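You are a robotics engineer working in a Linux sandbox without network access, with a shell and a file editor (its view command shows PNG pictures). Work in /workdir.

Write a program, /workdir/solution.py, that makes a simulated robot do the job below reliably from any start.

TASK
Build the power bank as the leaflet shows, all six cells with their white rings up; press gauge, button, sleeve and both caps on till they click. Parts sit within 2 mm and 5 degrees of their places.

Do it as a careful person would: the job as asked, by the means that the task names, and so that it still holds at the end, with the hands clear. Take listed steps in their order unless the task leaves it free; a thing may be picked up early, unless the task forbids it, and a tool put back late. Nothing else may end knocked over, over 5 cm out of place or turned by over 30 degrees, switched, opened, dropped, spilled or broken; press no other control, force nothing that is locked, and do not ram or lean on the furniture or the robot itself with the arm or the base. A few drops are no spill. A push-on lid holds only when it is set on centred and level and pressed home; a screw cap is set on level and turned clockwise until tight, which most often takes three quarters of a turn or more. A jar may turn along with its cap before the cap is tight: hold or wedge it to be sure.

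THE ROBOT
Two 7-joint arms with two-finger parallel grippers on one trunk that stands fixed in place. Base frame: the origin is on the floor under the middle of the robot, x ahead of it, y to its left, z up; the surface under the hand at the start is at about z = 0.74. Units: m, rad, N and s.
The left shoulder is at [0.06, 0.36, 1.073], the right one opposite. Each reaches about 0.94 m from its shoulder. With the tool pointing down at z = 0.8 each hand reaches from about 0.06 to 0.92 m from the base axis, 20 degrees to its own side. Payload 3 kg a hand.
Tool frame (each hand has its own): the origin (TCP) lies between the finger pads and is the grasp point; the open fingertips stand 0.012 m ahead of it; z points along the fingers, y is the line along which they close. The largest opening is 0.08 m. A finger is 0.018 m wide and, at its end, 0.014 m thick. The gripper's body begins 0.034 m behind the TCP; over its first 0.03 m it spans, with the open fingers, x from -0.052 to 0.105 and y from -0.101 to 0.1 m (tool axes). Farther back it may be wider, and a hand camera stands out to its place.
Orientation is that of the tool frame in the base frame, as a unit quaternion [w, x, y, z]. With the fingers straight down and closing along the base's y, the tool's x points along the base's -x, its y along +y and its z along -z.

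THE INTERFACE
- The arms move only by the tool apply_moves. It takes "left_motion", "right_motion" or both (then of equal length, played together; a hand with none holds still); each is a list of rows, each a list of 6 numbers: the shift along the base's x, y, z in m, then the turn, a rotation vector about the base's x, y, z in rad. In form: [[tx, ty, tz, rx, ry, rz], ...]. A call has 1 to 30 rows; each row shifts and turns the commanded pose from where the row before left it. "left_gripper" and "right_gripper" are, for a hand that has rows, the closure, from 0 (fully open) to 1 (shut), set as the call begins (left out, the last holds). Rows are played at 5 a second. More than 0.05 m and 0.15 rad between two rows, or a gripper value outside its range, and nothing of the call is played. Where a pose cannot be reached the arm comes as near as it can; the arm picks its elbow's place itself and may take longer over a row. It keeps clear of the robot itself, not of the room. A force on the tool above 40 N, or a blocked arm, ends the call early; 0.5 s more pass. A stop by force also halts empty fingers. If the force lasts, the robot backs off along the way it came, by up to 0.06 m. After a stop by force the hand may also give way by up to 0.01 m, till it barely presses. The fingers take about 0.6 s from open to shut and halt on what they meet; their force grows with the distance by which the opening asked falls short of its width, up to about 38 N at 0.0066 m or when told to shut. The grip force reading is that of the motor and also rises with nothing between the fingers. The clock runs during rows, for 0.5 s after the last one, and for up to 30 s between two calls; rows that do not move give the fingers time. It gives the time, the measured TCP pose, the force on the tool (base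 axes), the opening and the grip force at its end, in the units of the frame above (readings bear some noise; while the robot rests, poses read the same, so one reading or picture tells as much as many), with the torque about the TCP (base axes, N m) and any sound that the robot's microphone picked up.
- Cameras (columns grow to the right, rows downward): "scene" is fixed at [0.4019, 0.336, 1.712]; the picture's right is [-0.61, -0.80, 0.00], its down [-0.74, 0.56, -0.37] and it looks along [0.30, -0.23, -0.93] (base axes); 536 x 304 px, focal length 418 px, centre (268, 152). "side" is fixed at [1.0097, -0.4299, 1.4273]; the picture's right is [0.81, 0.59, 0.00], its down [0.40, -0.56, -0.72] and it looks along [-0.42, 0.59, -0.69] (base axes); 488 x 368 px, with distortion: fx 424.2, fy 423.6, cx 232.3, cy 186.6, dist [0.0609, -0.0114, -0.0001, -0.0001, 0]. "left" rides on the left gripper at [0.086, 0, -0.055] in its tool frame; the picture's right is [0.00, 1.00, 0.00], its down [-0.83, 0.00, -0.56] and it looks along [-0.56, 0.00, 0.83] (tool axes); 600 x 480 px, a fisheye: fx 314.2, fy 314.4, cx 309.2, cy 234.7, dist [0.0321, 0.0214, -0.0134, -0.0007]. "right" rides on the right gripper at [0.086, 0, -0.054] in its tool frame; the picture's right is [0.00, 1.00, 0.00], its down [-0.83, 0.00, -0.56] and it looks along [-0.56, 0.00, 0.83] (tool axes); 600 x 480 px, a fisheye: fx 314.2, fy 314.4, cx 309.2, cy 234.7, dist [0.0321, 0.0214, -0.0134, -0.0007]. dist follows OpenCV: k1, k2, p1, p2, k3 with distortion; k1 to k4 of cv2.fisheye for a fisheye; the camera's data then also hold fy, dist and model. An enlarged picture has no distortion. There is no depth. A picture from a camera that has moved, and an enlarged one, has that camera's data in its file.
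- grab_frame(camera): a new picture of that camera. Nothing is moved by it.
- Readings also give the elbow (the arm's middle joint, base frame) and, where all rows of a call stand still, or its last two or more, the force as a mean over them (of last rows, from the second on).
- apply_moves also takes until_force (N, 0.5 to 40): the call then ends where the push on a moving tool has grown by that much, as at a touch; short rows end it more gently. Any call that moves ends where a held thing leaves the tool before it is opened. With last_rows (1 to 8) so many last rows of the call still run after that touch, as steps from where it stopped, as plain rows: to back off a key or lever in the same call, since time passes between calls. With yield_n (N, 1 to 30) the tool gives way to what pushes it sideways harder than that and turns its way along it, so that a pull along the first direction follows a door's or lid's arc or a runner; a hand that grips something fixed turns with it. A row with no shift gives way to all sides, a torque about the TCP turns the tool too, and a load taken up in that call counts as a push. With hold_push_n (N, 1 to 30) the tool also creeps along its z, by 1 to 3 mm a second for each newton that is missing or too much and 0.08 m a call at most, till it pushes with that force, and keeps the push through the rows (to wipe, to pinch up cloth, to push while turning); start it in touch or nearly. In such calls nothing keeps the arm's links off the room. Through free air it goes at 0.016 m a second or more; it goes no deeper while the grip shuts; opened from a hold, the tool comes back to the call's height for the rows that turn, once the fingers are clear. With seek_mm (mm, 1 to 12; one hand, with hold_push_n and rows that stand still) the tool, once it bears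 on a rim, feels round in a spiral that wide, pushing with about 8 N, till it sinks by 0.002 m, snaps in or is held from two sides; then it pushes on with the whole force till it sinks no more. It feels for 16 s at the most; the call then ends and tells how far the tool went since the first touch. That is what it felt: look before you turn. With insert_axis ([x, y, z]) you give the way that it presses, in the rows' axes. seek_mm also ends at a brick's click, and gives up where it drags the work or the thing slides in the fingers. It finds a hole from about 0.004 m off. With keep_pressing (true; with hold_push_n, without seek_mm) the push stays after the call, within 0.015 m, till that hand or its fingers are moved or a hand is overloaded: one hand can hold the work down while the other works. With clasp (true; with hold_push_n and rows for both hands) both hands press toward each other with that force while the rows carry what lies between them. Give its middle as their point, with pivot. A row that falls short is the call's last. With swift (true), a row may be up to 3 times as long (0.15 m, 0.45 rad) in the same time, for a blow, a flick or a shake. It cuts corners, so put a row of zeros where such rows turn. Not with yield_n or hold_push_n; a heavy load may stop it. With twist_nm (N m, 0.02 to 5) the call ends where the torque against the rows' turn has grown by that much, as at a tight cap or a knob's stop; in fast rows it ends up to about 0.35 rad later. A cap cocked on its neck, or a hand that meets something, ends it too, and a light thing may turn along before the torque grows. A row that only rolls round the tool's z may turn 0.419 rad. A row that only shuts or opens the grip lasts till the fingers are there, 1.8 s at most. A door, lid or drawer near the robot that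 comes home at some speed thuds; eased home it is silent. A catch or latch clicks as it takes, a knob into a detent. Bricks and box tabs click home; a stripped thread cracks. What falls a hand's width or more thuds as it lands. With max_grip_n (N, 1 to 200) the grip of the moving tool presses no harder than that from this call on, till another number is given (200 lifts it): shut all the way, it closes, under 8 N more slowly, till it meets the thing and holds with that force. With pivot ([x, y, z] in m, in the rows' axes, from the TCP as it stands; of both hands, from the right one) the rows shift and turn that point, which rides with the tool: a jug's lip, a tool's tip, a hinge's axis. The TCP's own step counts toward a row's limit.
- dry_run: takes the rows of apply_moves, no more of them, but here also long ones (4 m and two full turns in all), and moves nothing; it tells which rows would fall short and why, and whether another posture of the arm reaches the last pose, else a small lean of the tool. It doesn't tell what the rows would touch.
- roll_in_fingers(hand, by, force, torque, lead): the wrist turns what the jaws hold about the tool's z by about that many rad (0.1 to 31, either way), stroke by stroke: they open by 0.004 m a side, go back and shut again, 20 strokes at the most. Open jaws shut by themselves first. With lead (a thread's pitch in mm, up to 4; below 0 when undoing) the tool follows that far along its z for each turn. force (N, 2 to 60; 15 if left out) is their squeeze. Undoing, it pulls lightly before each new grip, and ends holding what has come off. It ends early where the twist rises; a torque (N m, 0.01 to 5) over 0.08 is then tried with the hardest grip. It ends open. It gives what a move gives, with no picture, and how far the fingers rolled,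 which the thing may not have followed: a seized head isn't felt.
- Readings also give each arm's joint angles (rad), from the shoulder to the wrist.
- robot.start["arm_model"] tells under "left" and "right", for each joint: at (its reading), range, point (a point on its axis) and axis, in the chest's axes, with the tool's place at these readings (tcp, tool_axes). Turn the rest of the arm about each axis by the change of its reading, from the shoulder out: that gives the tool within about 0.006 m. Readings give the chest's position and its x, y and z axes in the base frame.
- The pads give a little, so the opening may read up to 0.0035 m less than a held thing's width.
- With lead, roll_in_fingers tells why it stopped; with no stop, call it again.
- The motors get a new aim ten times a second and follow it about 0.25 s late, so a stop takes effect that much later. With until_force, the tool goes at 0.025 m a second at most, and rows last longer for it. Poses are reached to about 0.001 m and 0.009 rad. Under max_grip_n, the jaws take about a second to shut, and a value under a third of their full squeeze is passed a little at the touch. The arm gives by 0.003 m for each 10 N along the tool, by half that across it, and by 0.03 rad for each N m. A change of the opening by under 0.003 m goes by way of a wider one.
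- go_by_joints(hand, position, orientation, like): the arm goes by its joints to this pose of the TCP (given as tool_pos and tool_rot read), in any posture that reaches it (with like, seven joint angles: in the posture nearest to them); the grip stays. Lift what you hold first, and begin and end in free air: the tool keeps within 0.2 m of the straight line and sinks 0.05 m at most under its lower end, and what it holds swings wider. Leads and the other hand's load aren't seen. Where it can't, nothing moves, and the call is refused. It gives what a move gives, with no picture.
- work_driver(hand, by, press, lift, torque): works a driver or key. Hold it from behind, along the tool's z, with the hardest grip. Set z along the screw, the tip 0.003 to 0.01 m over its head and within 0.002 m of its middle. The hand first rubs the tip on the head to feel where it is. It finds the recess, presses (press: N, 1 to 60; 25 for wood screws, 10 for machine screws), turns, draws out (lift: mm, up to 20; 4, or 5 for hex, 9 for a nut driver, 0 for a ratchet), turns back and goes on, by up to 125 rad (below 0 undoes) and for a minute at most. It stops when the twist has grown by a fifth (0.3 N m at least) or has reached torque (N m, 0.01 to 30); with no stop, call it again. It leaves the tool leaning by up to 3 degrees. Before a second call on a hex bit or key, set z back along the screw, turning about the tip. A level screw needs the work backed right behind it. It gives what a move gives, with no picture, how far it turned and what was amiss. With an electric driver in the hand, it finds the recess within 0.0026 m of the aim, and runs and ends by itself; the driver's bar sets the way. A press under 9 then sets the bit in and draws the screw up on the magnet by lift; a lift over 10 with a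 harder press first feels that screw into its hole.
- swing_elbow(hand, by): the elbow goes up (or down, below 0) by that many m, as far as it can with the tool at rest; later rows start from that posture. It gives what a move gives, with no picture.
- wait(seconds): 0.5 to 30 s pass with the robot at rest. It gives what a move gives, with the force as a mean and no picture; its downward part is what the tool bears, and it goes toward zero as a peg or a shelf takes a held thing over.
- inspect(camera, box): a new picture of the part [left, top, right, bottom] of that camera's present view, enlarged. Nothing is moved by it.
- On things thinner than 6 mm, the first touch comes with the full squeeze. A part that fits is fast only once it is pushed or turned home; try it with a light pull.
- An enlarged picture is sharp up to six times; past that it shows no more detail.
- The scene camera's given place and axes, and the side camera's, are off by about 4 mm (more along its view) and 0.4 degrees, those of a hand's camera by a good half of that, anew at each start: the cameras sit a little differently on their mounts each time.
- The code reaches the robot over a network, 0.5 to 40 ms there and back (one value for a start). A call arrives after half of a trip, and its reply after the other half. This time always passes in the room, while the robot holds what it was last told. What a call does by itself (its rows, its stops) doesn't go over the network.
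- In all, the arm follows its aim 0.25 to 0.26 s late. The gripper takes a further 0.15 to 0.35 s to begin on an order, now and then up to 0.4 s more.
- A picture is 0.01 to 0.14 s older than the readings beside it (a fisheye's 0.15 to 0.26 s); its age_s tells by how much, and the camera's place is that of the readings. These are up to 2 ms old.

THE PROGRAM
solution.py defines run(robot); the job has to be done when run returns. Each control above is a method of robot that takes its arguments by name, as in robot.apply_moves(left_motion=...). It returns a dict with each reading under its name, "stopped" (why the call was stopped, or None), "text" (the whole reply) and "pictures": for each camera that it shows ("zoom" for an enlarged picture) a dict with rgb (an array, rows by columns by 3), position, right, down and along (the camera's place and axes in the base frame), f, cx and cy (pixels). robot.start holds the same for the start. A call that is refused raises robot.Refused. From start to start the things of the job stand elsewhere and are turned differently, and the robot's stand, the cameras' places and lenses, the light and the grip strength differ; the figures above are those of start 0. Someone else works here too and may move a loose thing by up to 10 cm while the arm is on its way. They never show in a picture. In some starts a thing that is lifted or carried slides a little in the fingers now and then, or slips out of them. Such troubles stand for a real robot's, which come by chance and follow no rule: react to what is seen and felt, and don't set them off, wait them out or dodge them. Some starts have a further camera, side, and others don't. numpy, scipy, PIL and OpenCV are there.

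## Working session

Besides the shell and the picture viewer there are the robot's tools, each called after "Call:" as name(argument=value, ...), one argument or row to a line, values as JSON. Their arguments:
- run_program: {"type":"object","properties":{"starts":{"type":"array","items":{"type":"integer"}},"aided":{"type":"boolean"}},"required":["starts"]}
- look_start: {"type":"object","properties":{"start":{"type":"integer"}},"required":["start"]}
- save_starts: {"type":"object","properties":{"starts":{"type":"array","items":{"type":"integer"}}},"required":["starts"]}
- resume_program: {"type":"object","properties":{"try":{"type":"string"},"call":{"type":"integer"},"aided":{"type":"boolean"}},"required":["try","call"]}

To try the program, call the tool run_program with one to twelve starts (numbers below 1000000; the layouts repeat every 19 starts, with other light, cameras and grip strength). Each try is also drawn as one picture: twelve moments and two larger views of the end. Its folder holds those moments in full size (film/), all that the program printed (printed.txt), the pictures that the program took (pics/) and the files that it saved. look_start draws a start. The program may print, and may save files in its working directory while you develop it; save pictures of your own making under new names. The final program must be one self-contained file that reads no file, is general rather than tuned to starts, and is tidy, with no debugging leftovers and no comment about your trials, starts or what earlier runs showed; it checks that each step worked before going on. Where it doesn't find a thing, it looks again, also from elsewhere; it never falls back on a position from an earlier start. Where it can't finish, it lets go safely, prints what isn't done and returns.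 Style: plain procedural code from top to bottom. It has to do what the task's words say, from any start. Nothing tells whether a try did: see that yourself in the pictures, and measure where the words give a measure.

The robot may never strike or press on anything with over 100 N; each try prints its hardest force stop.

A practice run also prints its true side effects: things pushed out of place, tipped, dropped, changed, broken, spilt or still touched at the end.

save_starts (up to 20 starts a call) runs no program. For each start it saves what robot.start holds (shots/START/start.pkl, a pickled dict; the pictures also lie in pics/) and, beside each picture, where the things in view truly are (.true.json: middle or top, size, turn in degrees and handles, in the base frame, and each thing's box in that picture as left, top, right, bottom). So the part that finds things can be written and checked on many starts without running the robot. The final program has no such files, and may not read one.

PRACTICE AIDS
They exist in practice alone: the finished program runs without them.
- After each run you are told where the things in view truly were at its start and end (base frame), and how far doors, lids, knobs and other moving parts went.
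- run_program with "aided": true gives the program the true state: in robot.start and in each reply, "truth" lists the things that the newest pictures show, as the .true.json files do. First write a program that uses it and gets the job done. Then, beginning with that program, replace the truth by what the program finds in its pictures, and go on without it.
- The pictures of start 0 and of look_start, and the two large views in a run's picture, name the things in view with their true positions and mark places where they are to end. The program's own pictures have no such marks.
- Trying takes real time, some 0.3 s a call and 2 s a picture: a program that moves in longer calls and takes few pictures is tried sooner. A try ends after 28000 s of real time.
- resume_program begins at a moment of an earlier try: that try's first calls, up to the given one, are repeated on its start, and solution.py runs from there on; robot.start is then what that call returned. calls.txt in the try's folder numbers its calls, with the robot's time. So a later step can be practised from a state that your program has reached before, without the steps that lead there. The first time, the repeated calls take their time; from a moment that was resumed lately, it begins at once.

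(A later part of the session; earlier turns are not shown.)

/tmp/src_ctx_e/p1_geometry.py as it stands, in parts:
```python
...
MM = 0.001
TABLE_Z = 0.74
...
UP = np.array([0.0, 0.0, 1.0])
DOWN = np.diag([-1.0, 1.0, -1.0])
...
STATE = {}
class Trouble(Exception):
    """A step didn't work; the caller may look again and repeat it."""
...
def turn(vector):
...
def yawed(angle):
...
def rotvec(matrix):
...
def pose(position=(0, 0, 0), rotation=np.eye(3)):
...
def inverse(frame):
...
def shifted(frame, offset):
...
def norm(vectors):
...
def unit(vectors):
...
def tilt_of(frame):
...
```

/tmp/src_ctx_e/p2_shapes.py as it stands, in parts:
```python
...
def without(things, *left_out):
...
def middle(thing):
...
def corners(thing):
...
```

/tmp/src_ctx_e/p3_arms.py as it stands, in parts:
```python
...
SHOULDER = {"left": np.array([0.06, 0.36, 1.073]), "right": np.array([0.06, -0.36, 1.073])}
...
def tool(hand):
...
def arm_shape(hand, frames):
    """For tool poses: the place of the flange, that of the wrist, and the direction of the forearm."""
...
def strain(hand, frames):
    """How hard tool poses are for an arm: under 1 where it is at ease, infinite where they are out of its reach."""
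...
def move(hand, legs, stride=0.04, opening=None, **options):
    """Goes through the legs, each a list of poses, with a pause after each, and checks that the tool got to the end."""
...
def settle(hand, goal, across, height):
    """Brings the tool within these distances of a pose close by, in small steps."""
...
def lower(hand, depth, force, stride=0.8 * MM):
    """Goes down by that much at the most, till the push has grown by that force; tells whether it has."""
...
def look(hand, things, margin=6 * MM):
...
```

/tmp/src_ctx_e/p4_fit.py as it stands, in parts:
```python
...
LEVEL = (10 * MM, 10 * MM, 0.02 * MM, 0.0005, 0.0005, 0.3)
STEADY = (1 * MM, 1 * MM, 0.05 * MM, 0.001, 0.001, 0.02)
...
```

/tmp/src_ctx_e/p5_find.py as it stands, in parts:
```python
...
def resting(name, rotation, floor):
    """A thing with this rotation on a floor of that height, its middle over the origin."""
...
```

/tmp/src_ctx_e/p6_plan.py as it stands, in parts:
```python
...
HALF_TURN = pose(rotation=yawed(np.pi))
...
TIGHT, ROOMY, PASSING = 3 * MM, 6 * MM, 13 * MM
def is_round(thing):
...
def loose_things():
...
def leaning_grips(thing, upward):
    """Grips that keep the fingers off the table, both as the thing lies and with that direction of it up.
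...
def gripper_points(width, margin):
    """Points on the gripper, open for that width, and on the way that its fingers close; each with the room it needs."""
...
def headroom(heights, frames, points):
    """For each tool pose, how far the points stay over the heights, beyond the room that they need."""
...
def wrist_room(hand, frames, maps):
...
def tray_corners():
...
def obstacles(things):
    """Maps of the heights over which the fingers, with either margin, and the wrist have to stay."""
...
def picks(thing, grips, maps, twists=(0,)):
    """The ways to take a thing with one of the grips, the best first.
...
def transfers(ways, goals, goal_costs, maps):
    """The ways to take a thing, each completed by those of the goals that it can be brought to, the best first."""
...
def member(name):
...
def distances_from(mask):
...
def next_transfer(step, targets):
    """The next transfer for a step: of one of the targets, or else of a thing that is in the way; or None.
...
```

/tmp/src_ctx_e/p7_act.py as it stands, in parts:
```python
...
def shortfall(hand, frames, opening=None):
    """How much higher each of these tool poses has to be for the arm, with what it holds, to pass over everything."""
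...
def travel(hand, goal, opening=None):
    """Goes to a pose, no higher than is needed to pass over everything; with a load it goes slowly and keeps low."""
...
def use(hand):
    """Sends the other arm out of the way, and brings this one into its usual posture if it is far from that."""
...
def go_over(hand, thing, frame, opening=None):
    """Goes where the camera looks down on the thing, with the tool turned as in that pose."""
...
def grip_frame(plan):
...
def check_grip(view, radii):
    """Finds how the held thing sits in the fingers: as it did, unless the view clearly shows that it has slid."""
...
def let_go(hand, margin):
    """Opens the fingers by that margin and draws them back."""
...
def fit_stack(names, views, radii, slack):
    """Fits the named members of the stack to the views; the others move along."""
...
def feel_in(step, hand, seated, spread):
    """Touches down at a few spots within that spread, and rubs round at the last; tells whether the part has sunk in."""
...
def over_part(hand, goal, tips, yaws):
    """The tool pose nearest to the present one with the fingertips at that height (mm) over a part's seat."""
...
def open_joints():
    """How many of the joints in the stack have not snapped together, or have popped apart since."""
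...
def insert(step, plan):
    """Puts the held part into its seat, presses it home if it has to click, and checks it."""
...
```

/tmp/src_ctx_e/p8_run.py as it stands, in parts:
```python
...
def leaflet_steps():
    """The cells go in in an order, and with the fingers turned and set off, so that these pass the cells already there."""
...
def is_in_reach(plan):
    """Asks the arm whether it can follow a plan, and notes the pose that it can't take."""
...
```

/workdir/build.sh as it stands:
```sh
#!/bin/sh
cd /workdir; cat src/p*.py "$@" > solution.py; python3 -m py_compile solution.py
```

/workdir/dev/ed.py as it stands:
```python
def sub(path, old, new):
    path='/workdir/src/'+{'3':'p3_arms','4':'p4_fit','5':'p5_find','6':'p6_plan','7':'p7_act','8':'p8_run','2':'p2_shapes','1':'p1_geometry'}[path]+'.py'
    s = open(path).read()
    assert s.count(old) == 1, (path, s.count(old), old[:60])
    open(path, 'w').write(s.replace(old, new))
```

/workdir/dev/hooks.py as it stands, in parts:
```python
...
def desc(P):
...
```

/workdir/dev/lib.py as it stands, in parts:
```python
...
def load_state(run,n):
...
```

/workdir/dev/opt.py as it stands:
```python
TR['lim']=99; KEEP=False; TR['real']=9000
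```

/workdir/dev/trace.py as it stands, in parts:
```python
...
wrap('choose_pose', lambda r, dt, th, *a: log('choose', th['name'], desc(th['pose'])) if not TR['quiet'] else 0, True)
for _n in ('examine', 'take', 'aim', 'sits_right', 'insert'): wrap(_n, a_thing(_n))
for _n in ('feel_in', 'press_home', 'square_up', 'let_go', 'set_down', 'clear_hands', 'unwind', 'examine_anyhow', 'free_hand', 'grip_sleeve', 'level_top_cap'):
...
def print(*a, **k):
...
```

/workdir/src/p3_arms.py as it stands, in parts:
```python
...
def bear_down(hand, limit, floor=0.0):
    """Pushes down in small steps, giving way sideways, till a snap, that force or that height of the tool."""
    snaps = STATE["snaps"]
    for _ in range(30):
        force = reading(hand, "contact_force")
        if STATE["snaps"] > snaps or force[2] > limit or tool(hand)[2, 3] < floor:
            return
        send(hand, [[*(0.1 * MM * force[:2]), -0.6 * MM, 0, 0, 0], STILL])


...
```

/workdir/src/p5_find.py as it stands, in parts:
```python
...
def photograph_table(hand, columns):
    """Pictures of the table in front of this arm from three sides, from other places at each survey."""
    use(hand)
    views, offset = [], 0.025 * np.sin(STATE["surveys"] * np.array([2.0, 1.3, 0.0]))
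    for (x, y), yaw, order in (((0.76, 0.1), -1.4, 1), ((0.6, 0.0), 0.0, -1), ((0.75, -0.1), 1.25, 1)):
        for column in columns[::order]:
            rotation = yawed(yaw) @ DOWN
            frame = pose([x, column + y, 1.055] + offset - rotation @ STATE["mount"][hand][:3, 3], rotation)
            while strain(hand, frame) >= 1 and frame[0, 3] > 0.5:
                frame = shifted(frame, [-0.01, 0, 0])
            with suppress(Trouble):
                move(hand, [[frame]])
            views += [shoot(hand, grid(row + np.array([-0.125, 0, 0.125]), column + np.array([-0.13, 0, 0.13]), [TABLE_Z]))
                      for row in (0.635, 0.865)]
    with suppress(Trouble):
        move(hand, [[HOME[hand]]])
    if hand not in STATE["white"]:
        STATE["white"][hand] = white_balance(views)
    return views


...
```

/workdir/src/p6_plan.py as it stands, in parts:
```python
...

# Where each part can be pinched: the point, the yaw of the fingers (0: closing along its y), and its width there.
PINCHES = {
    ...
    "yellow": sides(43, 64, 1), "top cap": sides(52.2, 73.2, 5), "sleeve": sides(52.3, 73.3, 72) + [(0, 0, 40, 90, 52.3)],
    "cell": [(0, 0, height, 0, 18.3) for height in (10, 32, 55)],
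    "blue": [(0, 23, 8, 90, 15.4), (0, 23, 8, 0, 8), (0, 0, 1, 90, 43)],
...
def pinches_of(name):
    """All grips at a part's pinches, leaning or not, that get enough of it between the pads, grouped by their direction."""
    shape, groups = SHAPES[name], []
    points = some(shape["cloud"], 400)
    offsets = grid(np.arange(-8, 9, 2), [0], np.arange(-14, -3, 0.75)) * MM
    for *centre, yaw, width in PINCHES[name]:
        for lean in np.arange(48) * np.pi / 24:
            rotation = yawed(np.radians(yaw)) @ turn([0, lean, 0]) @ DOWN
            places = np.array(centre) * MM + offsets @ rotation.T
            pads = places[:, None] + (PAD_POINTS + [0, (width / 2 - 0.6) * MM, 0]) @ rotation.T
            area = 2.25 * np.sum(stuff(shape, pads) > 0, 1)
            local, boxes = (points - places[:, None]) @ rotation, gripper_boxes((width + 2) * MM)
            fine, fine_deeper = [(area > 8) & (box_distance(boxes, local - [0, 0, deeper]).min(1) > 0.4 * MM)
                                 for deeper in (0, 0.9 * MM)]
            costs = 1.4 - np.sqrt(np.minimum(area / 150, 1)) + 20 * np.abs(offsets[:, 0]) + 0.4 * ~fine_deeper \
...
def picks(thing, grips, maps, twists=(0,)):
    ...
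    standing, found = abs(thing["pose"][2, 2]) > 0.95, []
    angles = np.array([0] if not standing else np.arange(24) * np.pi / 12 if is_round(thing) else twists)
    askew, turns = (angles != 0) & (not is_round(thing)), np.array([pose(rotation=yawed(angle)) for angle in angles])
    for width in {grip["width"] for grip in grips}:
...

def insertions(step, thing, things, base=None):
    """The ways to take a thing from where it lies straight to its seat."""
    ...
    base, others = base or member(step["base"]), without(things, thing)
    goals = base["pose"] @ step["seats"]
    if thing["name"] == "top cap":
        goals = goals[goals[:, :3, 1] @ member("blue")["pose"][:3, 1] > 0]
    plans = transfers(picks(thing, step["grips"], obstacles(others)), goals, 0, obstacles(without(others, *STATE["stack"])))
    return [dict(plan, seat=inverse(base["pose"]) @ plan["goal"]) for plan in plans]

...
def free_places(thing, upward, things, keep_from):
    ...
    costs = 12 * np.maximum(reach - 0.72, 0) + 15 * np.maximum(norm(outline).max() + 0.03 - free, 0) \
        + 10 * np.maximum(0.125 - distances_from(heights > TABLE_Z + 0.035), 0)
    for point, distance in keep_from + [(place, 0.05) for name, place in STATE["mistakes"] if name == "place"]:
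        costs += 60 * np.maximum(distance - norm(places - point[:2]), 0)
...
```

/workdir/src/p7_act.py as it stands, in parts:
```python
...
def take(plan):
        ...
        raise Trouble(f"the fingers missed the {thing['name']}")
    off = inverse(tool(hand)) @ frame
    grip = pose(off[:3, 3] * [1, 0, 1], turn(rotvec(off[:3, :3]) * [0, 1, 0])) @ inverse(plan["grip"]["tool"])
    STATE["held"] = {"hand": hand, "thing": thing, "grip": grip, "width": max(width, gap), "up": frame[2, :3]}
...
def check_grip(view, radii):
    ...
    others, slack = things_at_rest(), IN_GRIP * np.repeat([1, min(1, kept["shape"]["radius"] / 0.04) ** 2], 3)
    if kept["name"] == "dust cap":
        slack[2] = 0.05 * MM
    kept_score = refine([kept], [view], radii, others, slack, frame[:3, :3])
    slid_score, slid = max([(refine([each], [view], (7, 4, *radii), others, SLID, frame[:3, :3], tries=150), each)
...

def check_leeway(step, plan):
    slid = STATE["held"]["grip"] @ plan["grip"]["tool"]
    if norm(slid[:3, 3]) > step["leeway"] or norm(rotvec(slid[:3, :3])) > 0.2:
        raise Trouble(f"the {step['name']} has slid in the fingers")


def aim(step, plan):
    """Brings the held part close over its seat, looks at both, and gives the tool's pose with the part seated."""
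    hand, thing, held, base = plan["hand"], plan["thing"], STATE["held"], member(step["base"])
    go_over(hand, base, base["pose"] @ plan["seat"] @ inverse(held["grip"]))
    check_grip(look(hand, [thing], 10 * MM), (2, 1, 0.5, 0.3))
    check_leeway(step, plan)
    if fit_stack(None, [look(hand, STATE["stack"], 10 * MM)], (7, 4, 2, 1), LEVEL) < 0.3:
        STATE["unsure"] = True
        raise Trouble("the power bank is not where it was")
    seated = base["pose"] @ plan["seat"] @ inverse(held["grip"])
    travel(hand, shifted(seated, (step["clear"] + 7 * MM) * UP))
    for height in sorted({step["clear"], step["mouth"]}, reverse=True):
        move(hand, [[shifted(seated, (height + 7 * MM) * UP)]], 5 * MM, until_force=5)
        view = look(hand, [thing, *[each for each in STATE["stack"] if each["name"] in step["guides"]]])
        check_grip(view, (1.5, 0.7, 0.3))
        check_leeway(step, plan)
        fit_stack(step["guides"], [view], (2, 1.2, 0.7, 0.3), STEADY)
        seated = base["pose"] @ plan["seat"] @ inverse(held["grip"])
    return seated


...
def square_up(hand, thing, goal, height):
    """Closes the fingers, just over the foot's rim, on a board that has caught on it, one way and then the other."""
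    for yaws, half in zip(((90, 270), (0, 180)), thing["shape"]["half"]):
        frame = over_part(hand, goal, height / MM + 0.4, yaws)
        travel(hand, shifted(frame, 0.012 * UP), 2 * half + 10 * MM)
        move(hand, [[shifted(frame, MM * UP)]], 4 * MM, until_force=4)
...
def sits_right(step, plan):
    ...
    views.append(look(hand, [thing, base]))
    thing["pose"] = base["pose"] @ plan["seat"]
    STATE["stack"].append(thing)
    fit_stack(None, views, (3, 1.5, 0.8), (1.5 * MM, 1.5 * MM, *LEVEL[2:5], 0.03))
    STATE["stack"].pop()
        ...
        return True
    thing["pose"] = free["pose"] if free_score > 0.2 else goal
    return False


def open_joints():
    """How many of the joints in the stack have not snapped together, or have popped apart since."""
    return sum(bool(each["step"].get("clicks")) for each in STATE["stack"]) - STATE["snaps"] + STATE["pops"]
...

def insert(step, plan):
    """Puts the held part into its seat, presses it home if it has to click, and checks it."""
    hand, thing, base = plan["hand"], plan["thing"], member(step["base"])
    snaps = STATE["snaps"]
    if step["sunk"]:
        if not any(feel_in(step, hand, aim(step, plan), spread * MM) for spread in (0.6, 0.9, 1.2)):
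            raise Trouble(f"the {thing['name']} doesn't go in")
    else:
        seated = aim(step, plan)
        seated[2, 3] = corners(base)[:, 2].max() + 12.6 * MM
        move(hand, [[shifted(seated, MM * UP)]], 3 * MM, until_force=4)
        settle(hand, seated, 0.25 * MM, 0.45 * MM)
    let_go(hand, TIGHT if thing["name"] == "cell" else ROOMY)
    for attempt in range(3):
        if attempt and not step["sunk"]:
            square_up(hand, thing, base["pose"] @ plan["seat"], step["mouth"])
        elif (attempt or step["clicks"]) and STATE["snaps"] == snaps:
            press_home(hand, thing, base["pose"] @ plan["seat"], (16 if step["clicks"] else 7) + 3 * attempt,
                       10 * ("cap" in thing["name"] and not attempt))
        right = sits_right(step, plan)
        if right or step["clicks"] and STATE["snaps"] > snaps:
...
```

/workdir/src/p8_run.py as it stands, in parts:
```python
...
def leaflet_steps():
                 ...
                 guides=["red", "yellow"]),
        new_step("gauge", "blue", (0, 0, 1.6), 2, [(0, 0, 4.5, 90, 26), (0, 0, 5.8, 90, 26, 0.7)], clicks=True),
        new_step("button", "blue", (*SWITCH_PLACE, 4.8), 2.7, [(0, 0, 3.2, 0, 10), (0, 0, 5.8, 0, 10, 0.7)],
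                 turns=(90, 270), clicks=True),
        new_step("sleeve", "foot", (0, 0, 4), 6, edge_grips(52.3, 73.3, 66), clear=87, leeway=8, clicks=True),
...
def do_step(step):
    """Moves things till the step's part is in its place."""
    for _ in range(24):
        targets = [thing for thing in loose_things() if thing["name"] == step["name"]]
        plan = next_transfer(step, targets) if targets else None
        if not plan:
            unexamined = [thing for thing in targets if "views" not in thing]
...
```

```bash
cd /workdir && cat > /tmp/e1.py <<'EOF'
exec(open('/workdir/dev/ed.py').read())
# A
sub('7', '''def check_leeway(step, plan):
    slid = STATE["held"]["grip"] @ plan["grip"]["tool"]
    if norm(slid[:3, 3]) > step["leeway"] or norm(rotvec(slid[:3, :3])) > 0.2:
        raise Trouble(f"the {step['name']} has slid in the fingers")


def aim(step, plan):
    """Brings the held part close over its seat, looks at both, and gives the tool's pose with the part seated."""
    hand, thing, held, base = plan["hand"], plan["thing"], STATE["held"], member(step["base"])
    go_over(hand, base, base["pose"] @ plan["seat"] @ inverse(held["grip"]))
    check_grip(look(hand, [thing], 10 * MM), (2, 1, 0.5, 0.3))
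    check_leeway(step, plan)
    if fit_stack(None, [look(hand, STATE["stack"], 10 * MM)], (7, 4, 2, 1), LEVEL) < 0.3:
        STATE["unsure"] = True
        raise Trouble("the power bank is not where it was")
    seated = base["pose"] @ plan["seat"] @ inverse(held["grip"])
    travel(hand, shifted(seated, (step["clear"] + 7 * MM) * UP))
    for height in sorted({step["clear"], step["mouth"]}, reverse=True):
        move(hand, [[shifted(seated, (height + 7 * MM) * UP)]], 5 * MM, until_force=5)
        view = look(hand, [thing, *[each for each in STATE["stack"] if each["name"] in step["guides"]]])
        check_grip(view, (1.5, 0.7, 0.3))
        check_leeway(step, plan)
        fit_stack(step["guides"], [view], (2, 1.2, 0.7, 0.3), STEADY)
        seated = base["pose"] @ plan["seat"] @ inverse(held["grip"])
    return seated
''', '''def check_stack(hand, base, frame):
    """Looks down on the stack, with the tool turned as in that pose, and corrects its place."""
    go_over(hand, base, frame)
    if fit_stack(None, [look(hand, STATE["stack"], 10 * MM)], (7, 4, 2, 1), LEVEL) < 0.3:
        STATE["unsure"] = True
        raise Trouble("the power bank is not where it was")


def check_leeway(step, plan):
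    """Makes sure that the held part can still go in; it may hang lower in the fingers as long as they overlap it."""
    slid = STATE["held"]["grip"] @ plan["grip"]["tool"]
    slid[2, 3] -= np.clip(slid[2, 3], 0, max(plan["thing"]["shape"]["height"] - plan["grip"]["tool"][2, 3] + 9 * MM, 0))
    if norm(slid[:3, 3]) > step["leeway"] or norm(rotvec(slid[:3, :3])) > 0.2:
        raise Trouble(f"the {step['name']} has slid in the fingers")


def over_seat(step, plan, height=0.0):
    """The tool's pose with the held part so far over its seat."""
    return shifted(member(step["base"])["pose"] @ plan["seat"] @ inverse(STATE["held"]["grip"]), height * UP)


def aim(step, plan, checked=False):
    """Brings the held part close over its seat, looks at both, and gives the tool's pose with the part seated."""
    hand, thing = plan["hand"], plan["thing"]
    travel(hand, over_seat(step, plan, shortfall(hand, over_seat(step, plan)[None])[0]))
    check_grip(look(hand, [thing], 10 * MM), (2, 1, 0.5, 0.3))
    check_leeway(step, plan)
    travel(hand, over_seat(step, plan, step["clear"] + 7 * MM))
    for height in sorted({step["clear"], step["mouth"]}, reverse=True):
        move(hand, [[over_seat(step, plan, height + 7 * MM)]], 5 * MM, until_force=5)
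        view = look(hand, [thing, *[each for each in STATE["stack"] if each["name"] in step["guides"]]])
        check_grip(view, (1.5, 0.7, 0.3))
        check_leeway(step, plan)
        if fit_stack(step["guides"], [view], (2, 1.2, 0.7, 0.3), STEADY) < 0.18 and not checked:
            check_stack(hand, member(step["base"]), tool(hand))
            return aim(step, plan, True)
    return over_seat(step, plan)
''')
sub('7', '''def insert(step, plan):
    """Puts the held part into its seat, presses it home if it has to click, and checks it."""
    hand, thing, base = plan["hand"], plan["thing"], member(step["base"])
    snaps = STATE["snaps"]
    if step["sunk"]:
        if not any(feel_in(step, hand, aim(step, plan), spread * MM) for spread in (0.6, 0.9, 1.2)):
            raise Trouble(f"the {thing['name']} doesn't go in")
    else:
        seated = aim(step, plan)
        seated[2, 3] = corners(base)[:, 2].max() + 12.6 * MM
        move(hand, [[shifted(seated, MM * UP)]], 3 * MM, until_force=4)
        settle(hand, seated, 0.25 * MM, 0.45 * MM)
    let_go(hand, TIGHT if thing["name"] == "cell" else ROOMY)
    for attempt in range(3):
''', '''def insert(step, plan):
    """Puts the held part into its seat and lets it go."""
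    hand, base = plan["hand"], member(step["base"])
    for spread in (0.6, 0.9, 1.2):
        seated = aim(step, plan)
        if not step["sunk"]:
            seated[2, 3] = corners(base)[:, 2].max() + 12.6 * MM
            move(hand, [[shifted(seated, MM * UP)]], 3 * MM, until_force=4)
            settle(hand, seated, 0.25 * MM, 0.45 * MM)
        if not step["sunk"] or feel_in(step, hand, seated, spread * MM):
            return let_go(hand, TIGHT if step["name"] == "cell" else ROOMY)
        check_stack(hand, base, seated)
    raise Trouble(f"the {step['name']} doesn't go in")


def secure(step, plan, snaps):
    """Checks a part that was let go in its seat; presses it home if it is askew, or if there are still only so many snaps."""
    hand, thing, base = plan["hand"], plan["thing"], member(step["base"])
    for attempt in range(3):
''')
# D
sub('7', '''    thing["pose"] = base["pose"] @ plan["seat"]
    STATE["stack"].append(thing)
''', '''    thing["pose"], poses = base["pose"] @ plan["seat"], [each["pose"] for each in STATE["stack"]]
    STATE["stack"].append(thing)
''')
sub('7', '''    thing["pose"] = free["pose"] if free_score > 0.2 else goal
    return False
''', '''    thing["pose"] = free["pose"] if free_score > 0.2 else goal
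    for each, frame in zip(STATE["stack"], poses):
        each["pose"] = frame
    fit_stack(None, views, (3, 1.5, 0.8), STEADY)
    return False
''')
sub('7', '''    for yaws, half in zip(((90, 270), (0, 180)), thing["shape"]["half"]):
        frame = over_part(hand, goal, height / MM + 0.4, yaws)
''', '''    for yaws, half, axis in zip(((90, 270), (0, 180)), thing["shape"]["half"], goal[:3, :2].T):
        slope = axis @ thing["pose"][:3, 2]
        frame = shifted(over_part(hand, goal, height / MM + 0.4, yaws), 1.5 * MM * axis * np.sign(slope) * (abs(slope) > 0.045))
''')
# C
sub('7', '''    off = inverse(tool(hand)) @ frame
''', '''    if thing["name"] in ("gauge", "button") and thing["flat"] and not shallow:
        lower(hand, 3 * MM, 2.5, 0.5 * MM)
    off = inverse(tool(hand)) @ frame
''')
sub('7', '''    if kept["name"] == "dust cap":
        slack[2] = 0.05 * MM
''', '''    if kept["shape"]["radius"] < 0.02:
        slack[2] = 0.05 * MM if kept["name"] == "dust cap" else 0.1 * MM
''')
sub('8', '''(0, 0, 5.8, 90, 26, 0.7)], clicks=True),''', '''(0, 0, 5.8, 90, 26, 0.7)], sunk=-0.5, clicks=True),''')
sub('8', '''turns=(90, 270), clicks=True),''', '''turns=(90, 270), sunk=-0.5, clicks=True),''')
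# B
sub('6', '''        + 10 * np.maximum(0.125 - distances_from(heights > TABLE_Z + 0.035), 0)
''', '''        + 10 * np.maximum(0.125 - distances_from(heights > TABLE_Z + 0.035), 0) \\
        + 20 * is_round(thing) * np.maximum(tray_corners()[:, 0].min() + 0.1 - places[..., 0], 0)
''')
sub('6', '''    angles = np.array([0] if not standing else np.arange(24) * np.pi / 12 if is_round(thing) else twists)
''', '''    angles = np.array([[[0], twists], [[0, -0.18, 0.18], np.arange(24) * np.pi / 12]][is_round(thing)][int(standing)])
''')
sub('6', '''def insertions(step, thing, things, base=None):''', '''def seats_on(base, step):
    """The poses in which a step's part may sit on its base."""
    goals = base["pose"] @ step["seats"]
    return goals[goals[:, :3, 1] @ member("blue")["pose"][:3, 1] > 0] if step["name"] == "top cap" else goals


def near_seat(step, targets, distance):
    """A plan without a grip for a target that was seen to lie within that distance of its seat, or None."""
    for thing in [each for each in targets if "views" in each and "seats" in step and not is_round(each)]:
        base = member(step["base"])
        for goal in seats_on(base, step):
            if norm(corners(thing) - corners(dict(thing, pose=goal))).max() < distance:
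                return {"thing": thing, "hand": STATE["hand"], "seat": inverse(base["pose"]) @ goal}
    return None


def insertions(step, thing, things, base=None):''')
sub('6', '''    goals = base["pose"] @ step["seats"]
    if thing["name"] == "top cap":
        goals = goals[goals[:, :3, 1] @ member("blue")["pose"][:3, 1] > 0]
    plans = transfers(picks(thing, step["grips"], obstacles(others)), goals, 0, obstacles(without(others, *STATE["stack"])))
''', '''    ways = picks(thing, step["grips"], obstacles(others))
    plans = transfers(ways, seats_on(base, step), 0, obstacles(without(others, *STATE["stack"])))
''')
sub('8', '''    for _ in range(24):
        targets = [thing for thing in loose_things() if thing["name"] == step["name"]]
        plan = next_transfer(step, targets) if targets else None
''', '''    checked_by = None
    for _ in range(24):
        targets = [thing for thing in loose_things() if thing["name"] == step["name"]]
        plan = targets and (near_seat(step, targets, 3 * MM) or next_transfer(step, targets) or near_seat(step, targets, 14 * MM))
''')
sub('8', '''        use(hand)
        if not is_in_reach(plan):
            continue
        STATE["trying"] = [(hand, grip_frame(plan), 0.7)]
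''', '''        if "grip" not in plan:
            del thing["views"]
            return secure(step, plan, STATE["snaps"] + min(open_joints(), 0))
        use(hand)
        if not is_in_reach(plan):
            continue
        if "seat" in plan and checked_by != hand:
            check_stack(hand, member(step["base"]), plan["goal"] @ plan["grip"]["tool"])
            checked_by = hand
        STATE["trying"] = [(hand, grip_frame(plan), 0.7)]
''')
sub('8', '''            insert(step, plan)
            return
''', '''            snaps = STATE["snaps"]
            insert(step, plan)
            return secure(step, plan, snaps)
''')
EOF
python3 /tmp/e1.py && sed -i "s/'examine', 'take', 'aim', 'sits_right', 'insert')/'examine', 'take', 'aim', 'sits_right', 'secure', 'check_stack')/" dev/trace.py && ./build.sh && cat dev/n5.py && cat dev/lib.py | head -40
```

```text
exec(open('/workdir/dev/lib.py').read())
no=load_state('032_start82',133)
steps=leaflet_steps()
g=[t for t in STATE['things'] if t['name']=='green'][0]
print(desc(g['pose']))
g['pose']=pose(np.array([673.58,-92.02,753.86])*MM,yawed(np.radians(10)))
f=laid_flat(g,STATE['things']); print('flat',f and desc(f['pose']))
g['views']=[]
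t=time.time();p=next_transfer(steps[1],[g]); print('lenient',p and (p['hand'],'seat' in p,p['cost']),desc(g['pose']),time.time()-t)
g['pose']=f['pose']; g.pop('views');p=next_transfer(steps[1],[g]); print('flat plan',p and (p['hand'],'seat' in p,p['cost']))
no=load_state('032_start92',585)
red=[t for t in STATE['things'] if t['name']=='red'][0]
p=next_transfer([s for s in steps if s['name']=='red'][0],[red]); F=grip_frame(p)
print(p['hand'],p['cost'],desc(F@pose(rotation=DOWN)),tool_angles(p['hand'],F),tool_angles(p['hand'],HOME[p['hand']]))
G=p['goal']@p['grip']['tool']; print(desc(G@pose(rotation=DOWN)),tool_angles(p['hand'],G))
print(np.round(wrist_roll(p['hand'],np.array(between(p['hand'],HOME[p['hand']],F)+between(p['hand'],F,G))),2))
import os; os.environ["OPENBLAS_NUM_THREADS"]="1"
import glob,pickle,json,sys,time
for _f in sorted(glob.glob('/workdir/src/p*.py')): exec(compile(open(_f).read(),_f,'exec'))
exec(open('/workdir/dev/hooks.py').read())
sys.path.insert(0,'/workdir/dev'); from mont import mont
def load_survey(path):
    d=pickle.load(open(path,'rb'))
    STATE.update(shift={h:np.zeros(3) for h in HANDS},mount={h:d['mount'][h].copy() for h in HANDS},given_mount=d['mount'])
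    return d
def load_view(f):
    m=json.load(open(f[:-4]+'.json')); T=pose(m['tp'],np.array(m['tR'])); C=camera_frame(m); h=m['hand']
    if 'mount' not in STATE: STATE.update(shift={h:np.zeros(3) for h in HANDS},mount={},given_mount={})
    if h not in STATE['mount']: STATE['mount'][h]=STATE['given_mount'][h]=inverse(T)@C
    return dict(rgb=np.ascontiguousarray(cv2.imread(f)[:,:,::-1]),f=m['f'],centre=np.array([m['cx'],m['cy']]),hand=h,gap=m['gap'],tool=C@inverse(STATE['given_mount'][h]))
def load_pkl(f):
    d=pickle.load(open(f,'rb')); STATE.update(mount=d["mount"],given_mount=d["given"],white={h:np.array([.1,.02,-.12]) for h in HANDS})
    return d['view'],[new_thing(n,P) for n,P in d['poses']]
def show(ims,cols,size):
    for i,im in enumerate(ims): cv2.imwrite('/tmp/i%d.png'%i,im)
    os.system('python3 /workdir/dev/mont.py %d %d '%(cols,size)+' '.join('/tmp/i%d.png'%i for i in range(len(ims))))
def survey_of(s):
    f=(glob.glob('/workdir/runs/018_start%d/survey.pkl'%(s+19))+glob.glob('/workdir/runs/016_start%d/survey.pkl'%s))[0]
    d=pickle.load(open(f,'rb')); STATE.update(mount={h:d['mount'][h].copy() for h in HANDS},given_mount=d.get("given",d["mount"]),white={},mistakes=[])
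    return [v for v in d['V'] if not v.get('cal')],d['truth']
def load_state(run,n):
    S,no=pickle.load(open('/workdir/runs/%s/state%d.pkl'%(run,n),'rb')); STATE.clear(); STATE.update(S)
    for t in STATE['things']+STATE['stack']: t['shape']=new_thing(t['name'],None)['shape']
    return no
```

```bash
cd /workdir && ls runs/033_start96/*.pkl | tail -5; cat > dev/n9.py <<'EOF'
exec(open('/workdir/dev/lib.py').read())
no=load_state('033_start96',617)
steps=leaflet_steps(); st=steps[no]
T=[t for t in loose_things() if t['name']==st['name']]
for t in T: print(desc(t['pose']))
t=time.time();p=next_transfer(st,T); print(p and (p['hand'],'seat' in p,p['cost'],desc(grip_frame(p)@pose(rotation=DOWN)),desc(p['goal'])),time.time()-t)
EOF
python3 dev/n9.py; python3 dev/mock.py 0 16 2>&1 | tail -30
```

```text
runs/033_start96/state713.pkl
runs/033_start96/state762.pkl
runs/033_start96/state79.pkl
runs/033_start96/state812.pkl
runs/033_start96/state861.pkl
(907.37 510.44 749.12) yaw -155.87 tilt 90.00
None 0.9306576251983643
The cell is in place.
The cell is in place.
The cell is in place.
The red is in place.
The yellow is in place.
The blue is in place.
The gauge is in place.
The button is in place.
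The sleeve is in place.
The top cap is in place.
The dust cap is in place.
0 left 0 415 836.3 17.301147199
The foot is in place.
The green is in place.
The grey is in place.
The cell is in place.
The cell is in place.
The cell is in place.
The cell is in place.
The cell is in place.
The cell is in place.
The red is in place.
The yellow is in place.
The blue is in place.
The gauge is in place.
The button is in place.
The sleeve is in place.
The top cap is in place.
The dust cap is in place.
16 left 0 391 795.6999999999999 12.66316265
```

```bash
cd /workdir && cat > /tmp/e2.py <<'EOF'
exec(open('/workdir/dev/ed.py').read())
sub('6', '''# Where each part can be pinched: the point, the yaw of the fingers (0: closing along its y), and its width there.''',
'''# Where each part can be pinched: the point, the yaw of the fingers (0: closing along its y; None: along its z), and its width.''')
sub('6', '''for height in (10, 32, 55)],''', '''for height in (10, 32, 55)] + [(0, 0, 32.4, None, 64.8)],''')
sub('6', '''        for lean in np.arange(48) * np.pi / 24:
            rotation = yawed(np.radians(yaw)) @ turn([0, lean, 0]) @ DOWN
''', '''        for lean in np.arange(48) * np.pi / 24:
            rotation = turn(np.radians([90, 0, 0] if yaw is None else [0, 0, yaw])) @ turn([0, lean, 0]) @ DOWN
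''')
EOF
python3 /tmp/e2.py; python3 dev/n9.py; cat >> dev/n9.py <<'EOF'
cell=T[0]; others=without(STATE['things'],cell); 
import itertools
for x in (0.56,0.88,0.92,0.96,1.0):
  for y in (-0.25,0.48):
    row=[]
    for yaw in (0,30,60,90,120,150):
        c=resting('cell',yawed(np.radians(yaw))@turn([np.pi/2,0,0]),TABLE_Z); c['pose'][:2,3]+=[x,y]; c['views']=[]
        STATE['things']=others+[c]
        p=next_transfer(st,[c]); row.append('%4.1f/%2.0f/%2.0f'%(p['cost'],p['grip']['width']*1e3,np.degrees(tilt_of(p['goal']))) if p else '    --    ')
    print(x,y,*row)
EOF
python3 dev/n9.py
```

```text
(907.37 510.44 749.12) yaw -155.87 tilt 90.00
None 1.119722843170166
(907.37 510.44 749.12) yaw -155.87 tilt 90.00
None 1.0943827629089355
0.56 -0.25  3.7/18/ 0  3.7/18/ 0  3.8/18/ 0  3.8/18/ 0  3.8/18/ 0  3.8/18/ 0
0.56 0.48  3.5/18/ 0  4.5/18/ 0  4.5/18/ 0  3.7/18/ 0  3.4/18/ 0  3.4/18/ 0
0.88 -0.25  4.8/18/ 0  2.8/18/90  2.6/18/90  2.5/18/90  2.6/18/90  2.7/18/90
0.88 0.48  2.4/18/90  2.8/18/90  2.8/18/90  4.3/18/90  3.4/44/ 0  4.6/65/90
0.92 -0.25  4.3/65/90  5.4/65/90  3.2/18/90  3.1/18/90  3.2/18/90  3.6/18/90
0.92 0.48  8.5/65/90     --      3.4/18/90  6.3/18/90     --      7.8/65/90
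0.96 -0.25     --         --         --      4.5/18/90  6.2/18/90     --    
0.96 0.48     --         --         --         --         --         --    
1.0 -0.25     --         --         --         --         --         --    
1.0 0.48     --         --         --         --         --         --    
```

```bash
cd /workdir && cat > dev/n9.py <<'EOF'
exec(open('/workdir/dev/lib.py').read())
no=load_state('033_start96',617)
steps=leaflet_steps(); st=steps[no]
T=[t for t in loose_things() if t['name']==st['name']]
cell=T[0]; next_transfer(st,T)
for t in STATE['things']: print(t['name'],np.round(middle(t)*1e3))
c=middle(cell); out=unit((c-SHOULDER['left'])*[1,1,0])
for lean in np.arange(0,1.5,0.15):
    F=pose(c+4*MM*UP,turn(np.cross(out,UP)*lean)@yawed(np.arctan2(out[1],out[0]))@DOWN)
    print(round(lean,2),norm(arm_shape('left',F)[1]-SHOULDER['left']),strain('left',F))
maps=obstacles(without(STATE['things'],cell))
for g in leaning_grips(cell,cell['pose'][2,:3]):
  if g['width']>0.06:
    for flip in (np.eye(4),HALF_TURN):
        F=cell['pose']@g['tool']@flip
        print(desc(F@pose(rotation=DOWN)),strain('left',F),np.round(wrist_room('left',F[None],maps)*1e3),np.round(headroom(maps[TIGHT],F[None],gripper_points(g['width'],TIGHT))*1e3,1))
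EOF
python3 dev/n9.py | head -70
```

```text
foot [732.  -2. 750.]
green [732.  -2. 749.]
grey [732.  -2. 756.]
cell [741.  -8. 784.]
cell [723.   3. 785.]
cell [730. -26. 785.]
cell [752.  11. 784.]
cell [711. -15. 785.]
cell tray [710. 380. 749.]
board tray [710.  20. 747.]
leaflet [954. 199. 870.]
sleeve [915. -76. 780.]
cell [922. 481. 749.]
red [856. 510. 751.]
blue [705. 225. 746.]
yellow [637.  94. 757.]
button [718. 113. 750.]
top cap [798. 127. 749.]
gauge [688. -86. 752.]
dust cap [ 569. -131.  749.]
0.0 0.7904636900490296 inf
0.15 0.7632865046508602 inf
0.3 0.740096182495623 inf
0.45 0.7218199411576603 inf
0.6 0.7092611145691501 0.7389167185372508
0.75 0.703013435841853 1.6452015376277953
0.9 0.7033860034458326 0.6507900516874882
1.05 0.7103601183991815 1.7554017759877212
1.2 0.7277727391056502 inf
1.35 0.7130765887584422 0.7961488313766318
(925.88 483.46 754.47) yaw -153.49 tilt 75.00 inf [8.] [-223.1]
(925.88 483.46 754.47) yaw 26.51 tilt 75.00 inf [8.] [-223.1]
(924.95 483.00 758.33) yaw -153.49 tilt 75.00 inf [12.] [-221.4]
(924.95 483.00 758.33) yaw 26.51 tilt 75.00 inf [12.] [-221.4]
(925.84 483.44 755.30) yaw -153.49 tilt 67.50 inf [35.] [-219.2]
(925.84 483.44 755.30) yaw 26.51 tilt 67.50 inf [35.] [-219.2]
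(923.85 482.45 758.71) yaw -153.49 tilt 67.50 inf [38.] [-217.4]
(923.85 482.45 758.71) yaw 26.51 tilt 67.50 inf [38.] [-217.4]
(923.87 482.46 759.67) yaw -153.49 tilt 60.00 inf [63.] [-210.3]
(923.87 482.46 759.67) yaw 26.51 tilt 60.00 inf [63.] [-210.3]
(925.66 483.35 756.21) yaw -153.49 tilt 60.00 inf [60.] [-217.2]
(925.66 483.35 756.21) yaw 26.51 tilt 60.00 inf [60.] [-217.2]
(925.84 483.44 760.12) yaw -153.49 tilt 52.50 inf [86.] [-207.8]
(925.84 483.44 760.12) yaw 26.51 tilt 52.50 inf [86.] [-207.8]
(924.80 482.92 756.70) yaw -153.49 tilt 52.50 inf [83.] [-206.9]
(924.80 482.92 756.70) yaw 26.51 tilt 52.50 inf [83.] [-206.9]
(933.22 487.12 756.19) yaw -153.49 tilt 45.00 inf [103.] [-193.6]
(933.22 487.12 756.19) yaw 26.51 tilt 45.00 inf [103.] [-193.6]
(926.58 483.81 757.25) yaw -153.49 tilt 45.00 inf [104.] [-205.3]
(926.58 483.81 757.25) yaw 26.51 tilt 45.00 inf [104.] [-205.3]
(924.52 482.78 760.61) yaw -153.49 tilt 45.00 inf [107.] [-197.6]
(924.52 482.78 760.61) yaw 26.51 tilt 45.00 inf [107.] [-197.6]
(923.89 482.47 757.07) yaw -153.49 tilt 45.00 inf [103.] [-199.]
(923.89 482.47 757.07) yaw 26.51 tilt 45.00 inf [103.] [-199.]
(925.39 483.22 760.87) yaw -153.49 tilt 37.50 inf [125.] [-189.9]
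(925.39 483.22 760.87) yaw 26.51 tilt 37.50 inf [125.] [-189.9]
(931.89 486.46 757.19) yaw -153.49 tilt 37.50 inf [121.] [-186.4]
(931.89 486.46 757.19) yaw 26.51 tilt 37.50 inf [121.] [-186.4]
(925.18 483.11 757.28) yaw -153.49 tilt 37.50 inf [121.] [-193.5]
(925.18 483.11 757.28) yaw 26.51 tilt 37.50 inf [121.] [-193.5]
(922.94 482.00 757.30) yaw -153.49 tilt 37.50 inf [122.] [-193.6]
(922.94 482.00 757.30) yaw 26.51 tilt 37.50 inf [122.] [-193.6]
(926.08 483.56 757.34) yaw -153.49 tilt 30.00 inf [137.] [-190.5]
(926.08 483.56 757.34) yaw 26.51 tilt 30.00 inf [137.] [-190.5]
(923.65 482.35 760.64) yaw -153.49 tilt 30.00 inf [140.] [-180.8]
(923.65 482.35 760.64) yaw 26.51 tilt 30.00 inf [140.] [-180.8]
(930.19 485.61 757.29) yaw -153.49 tilt 30.00 inf [137.] [-188.]
(930.19 485.61 757.29) yaw 26.51 tilt 30.00 inf [137.] [-188.]
(921.98 481.52 757.39) yaw -153.49 tilt 30.00 inf [137.] [-182.]
(921.98 481.52 757.39) yaw 26.51 tilt 30.00 inf [137.] [-182.]Exception ignored on flushing sys.stdout:
BrokenPipeError: [Errno 32] Broken pipe
```

```bash
cd /workdir && ./build.sh dev/hooks.py dev/trace.py dev/opt.py
```

```text
(no output)
```

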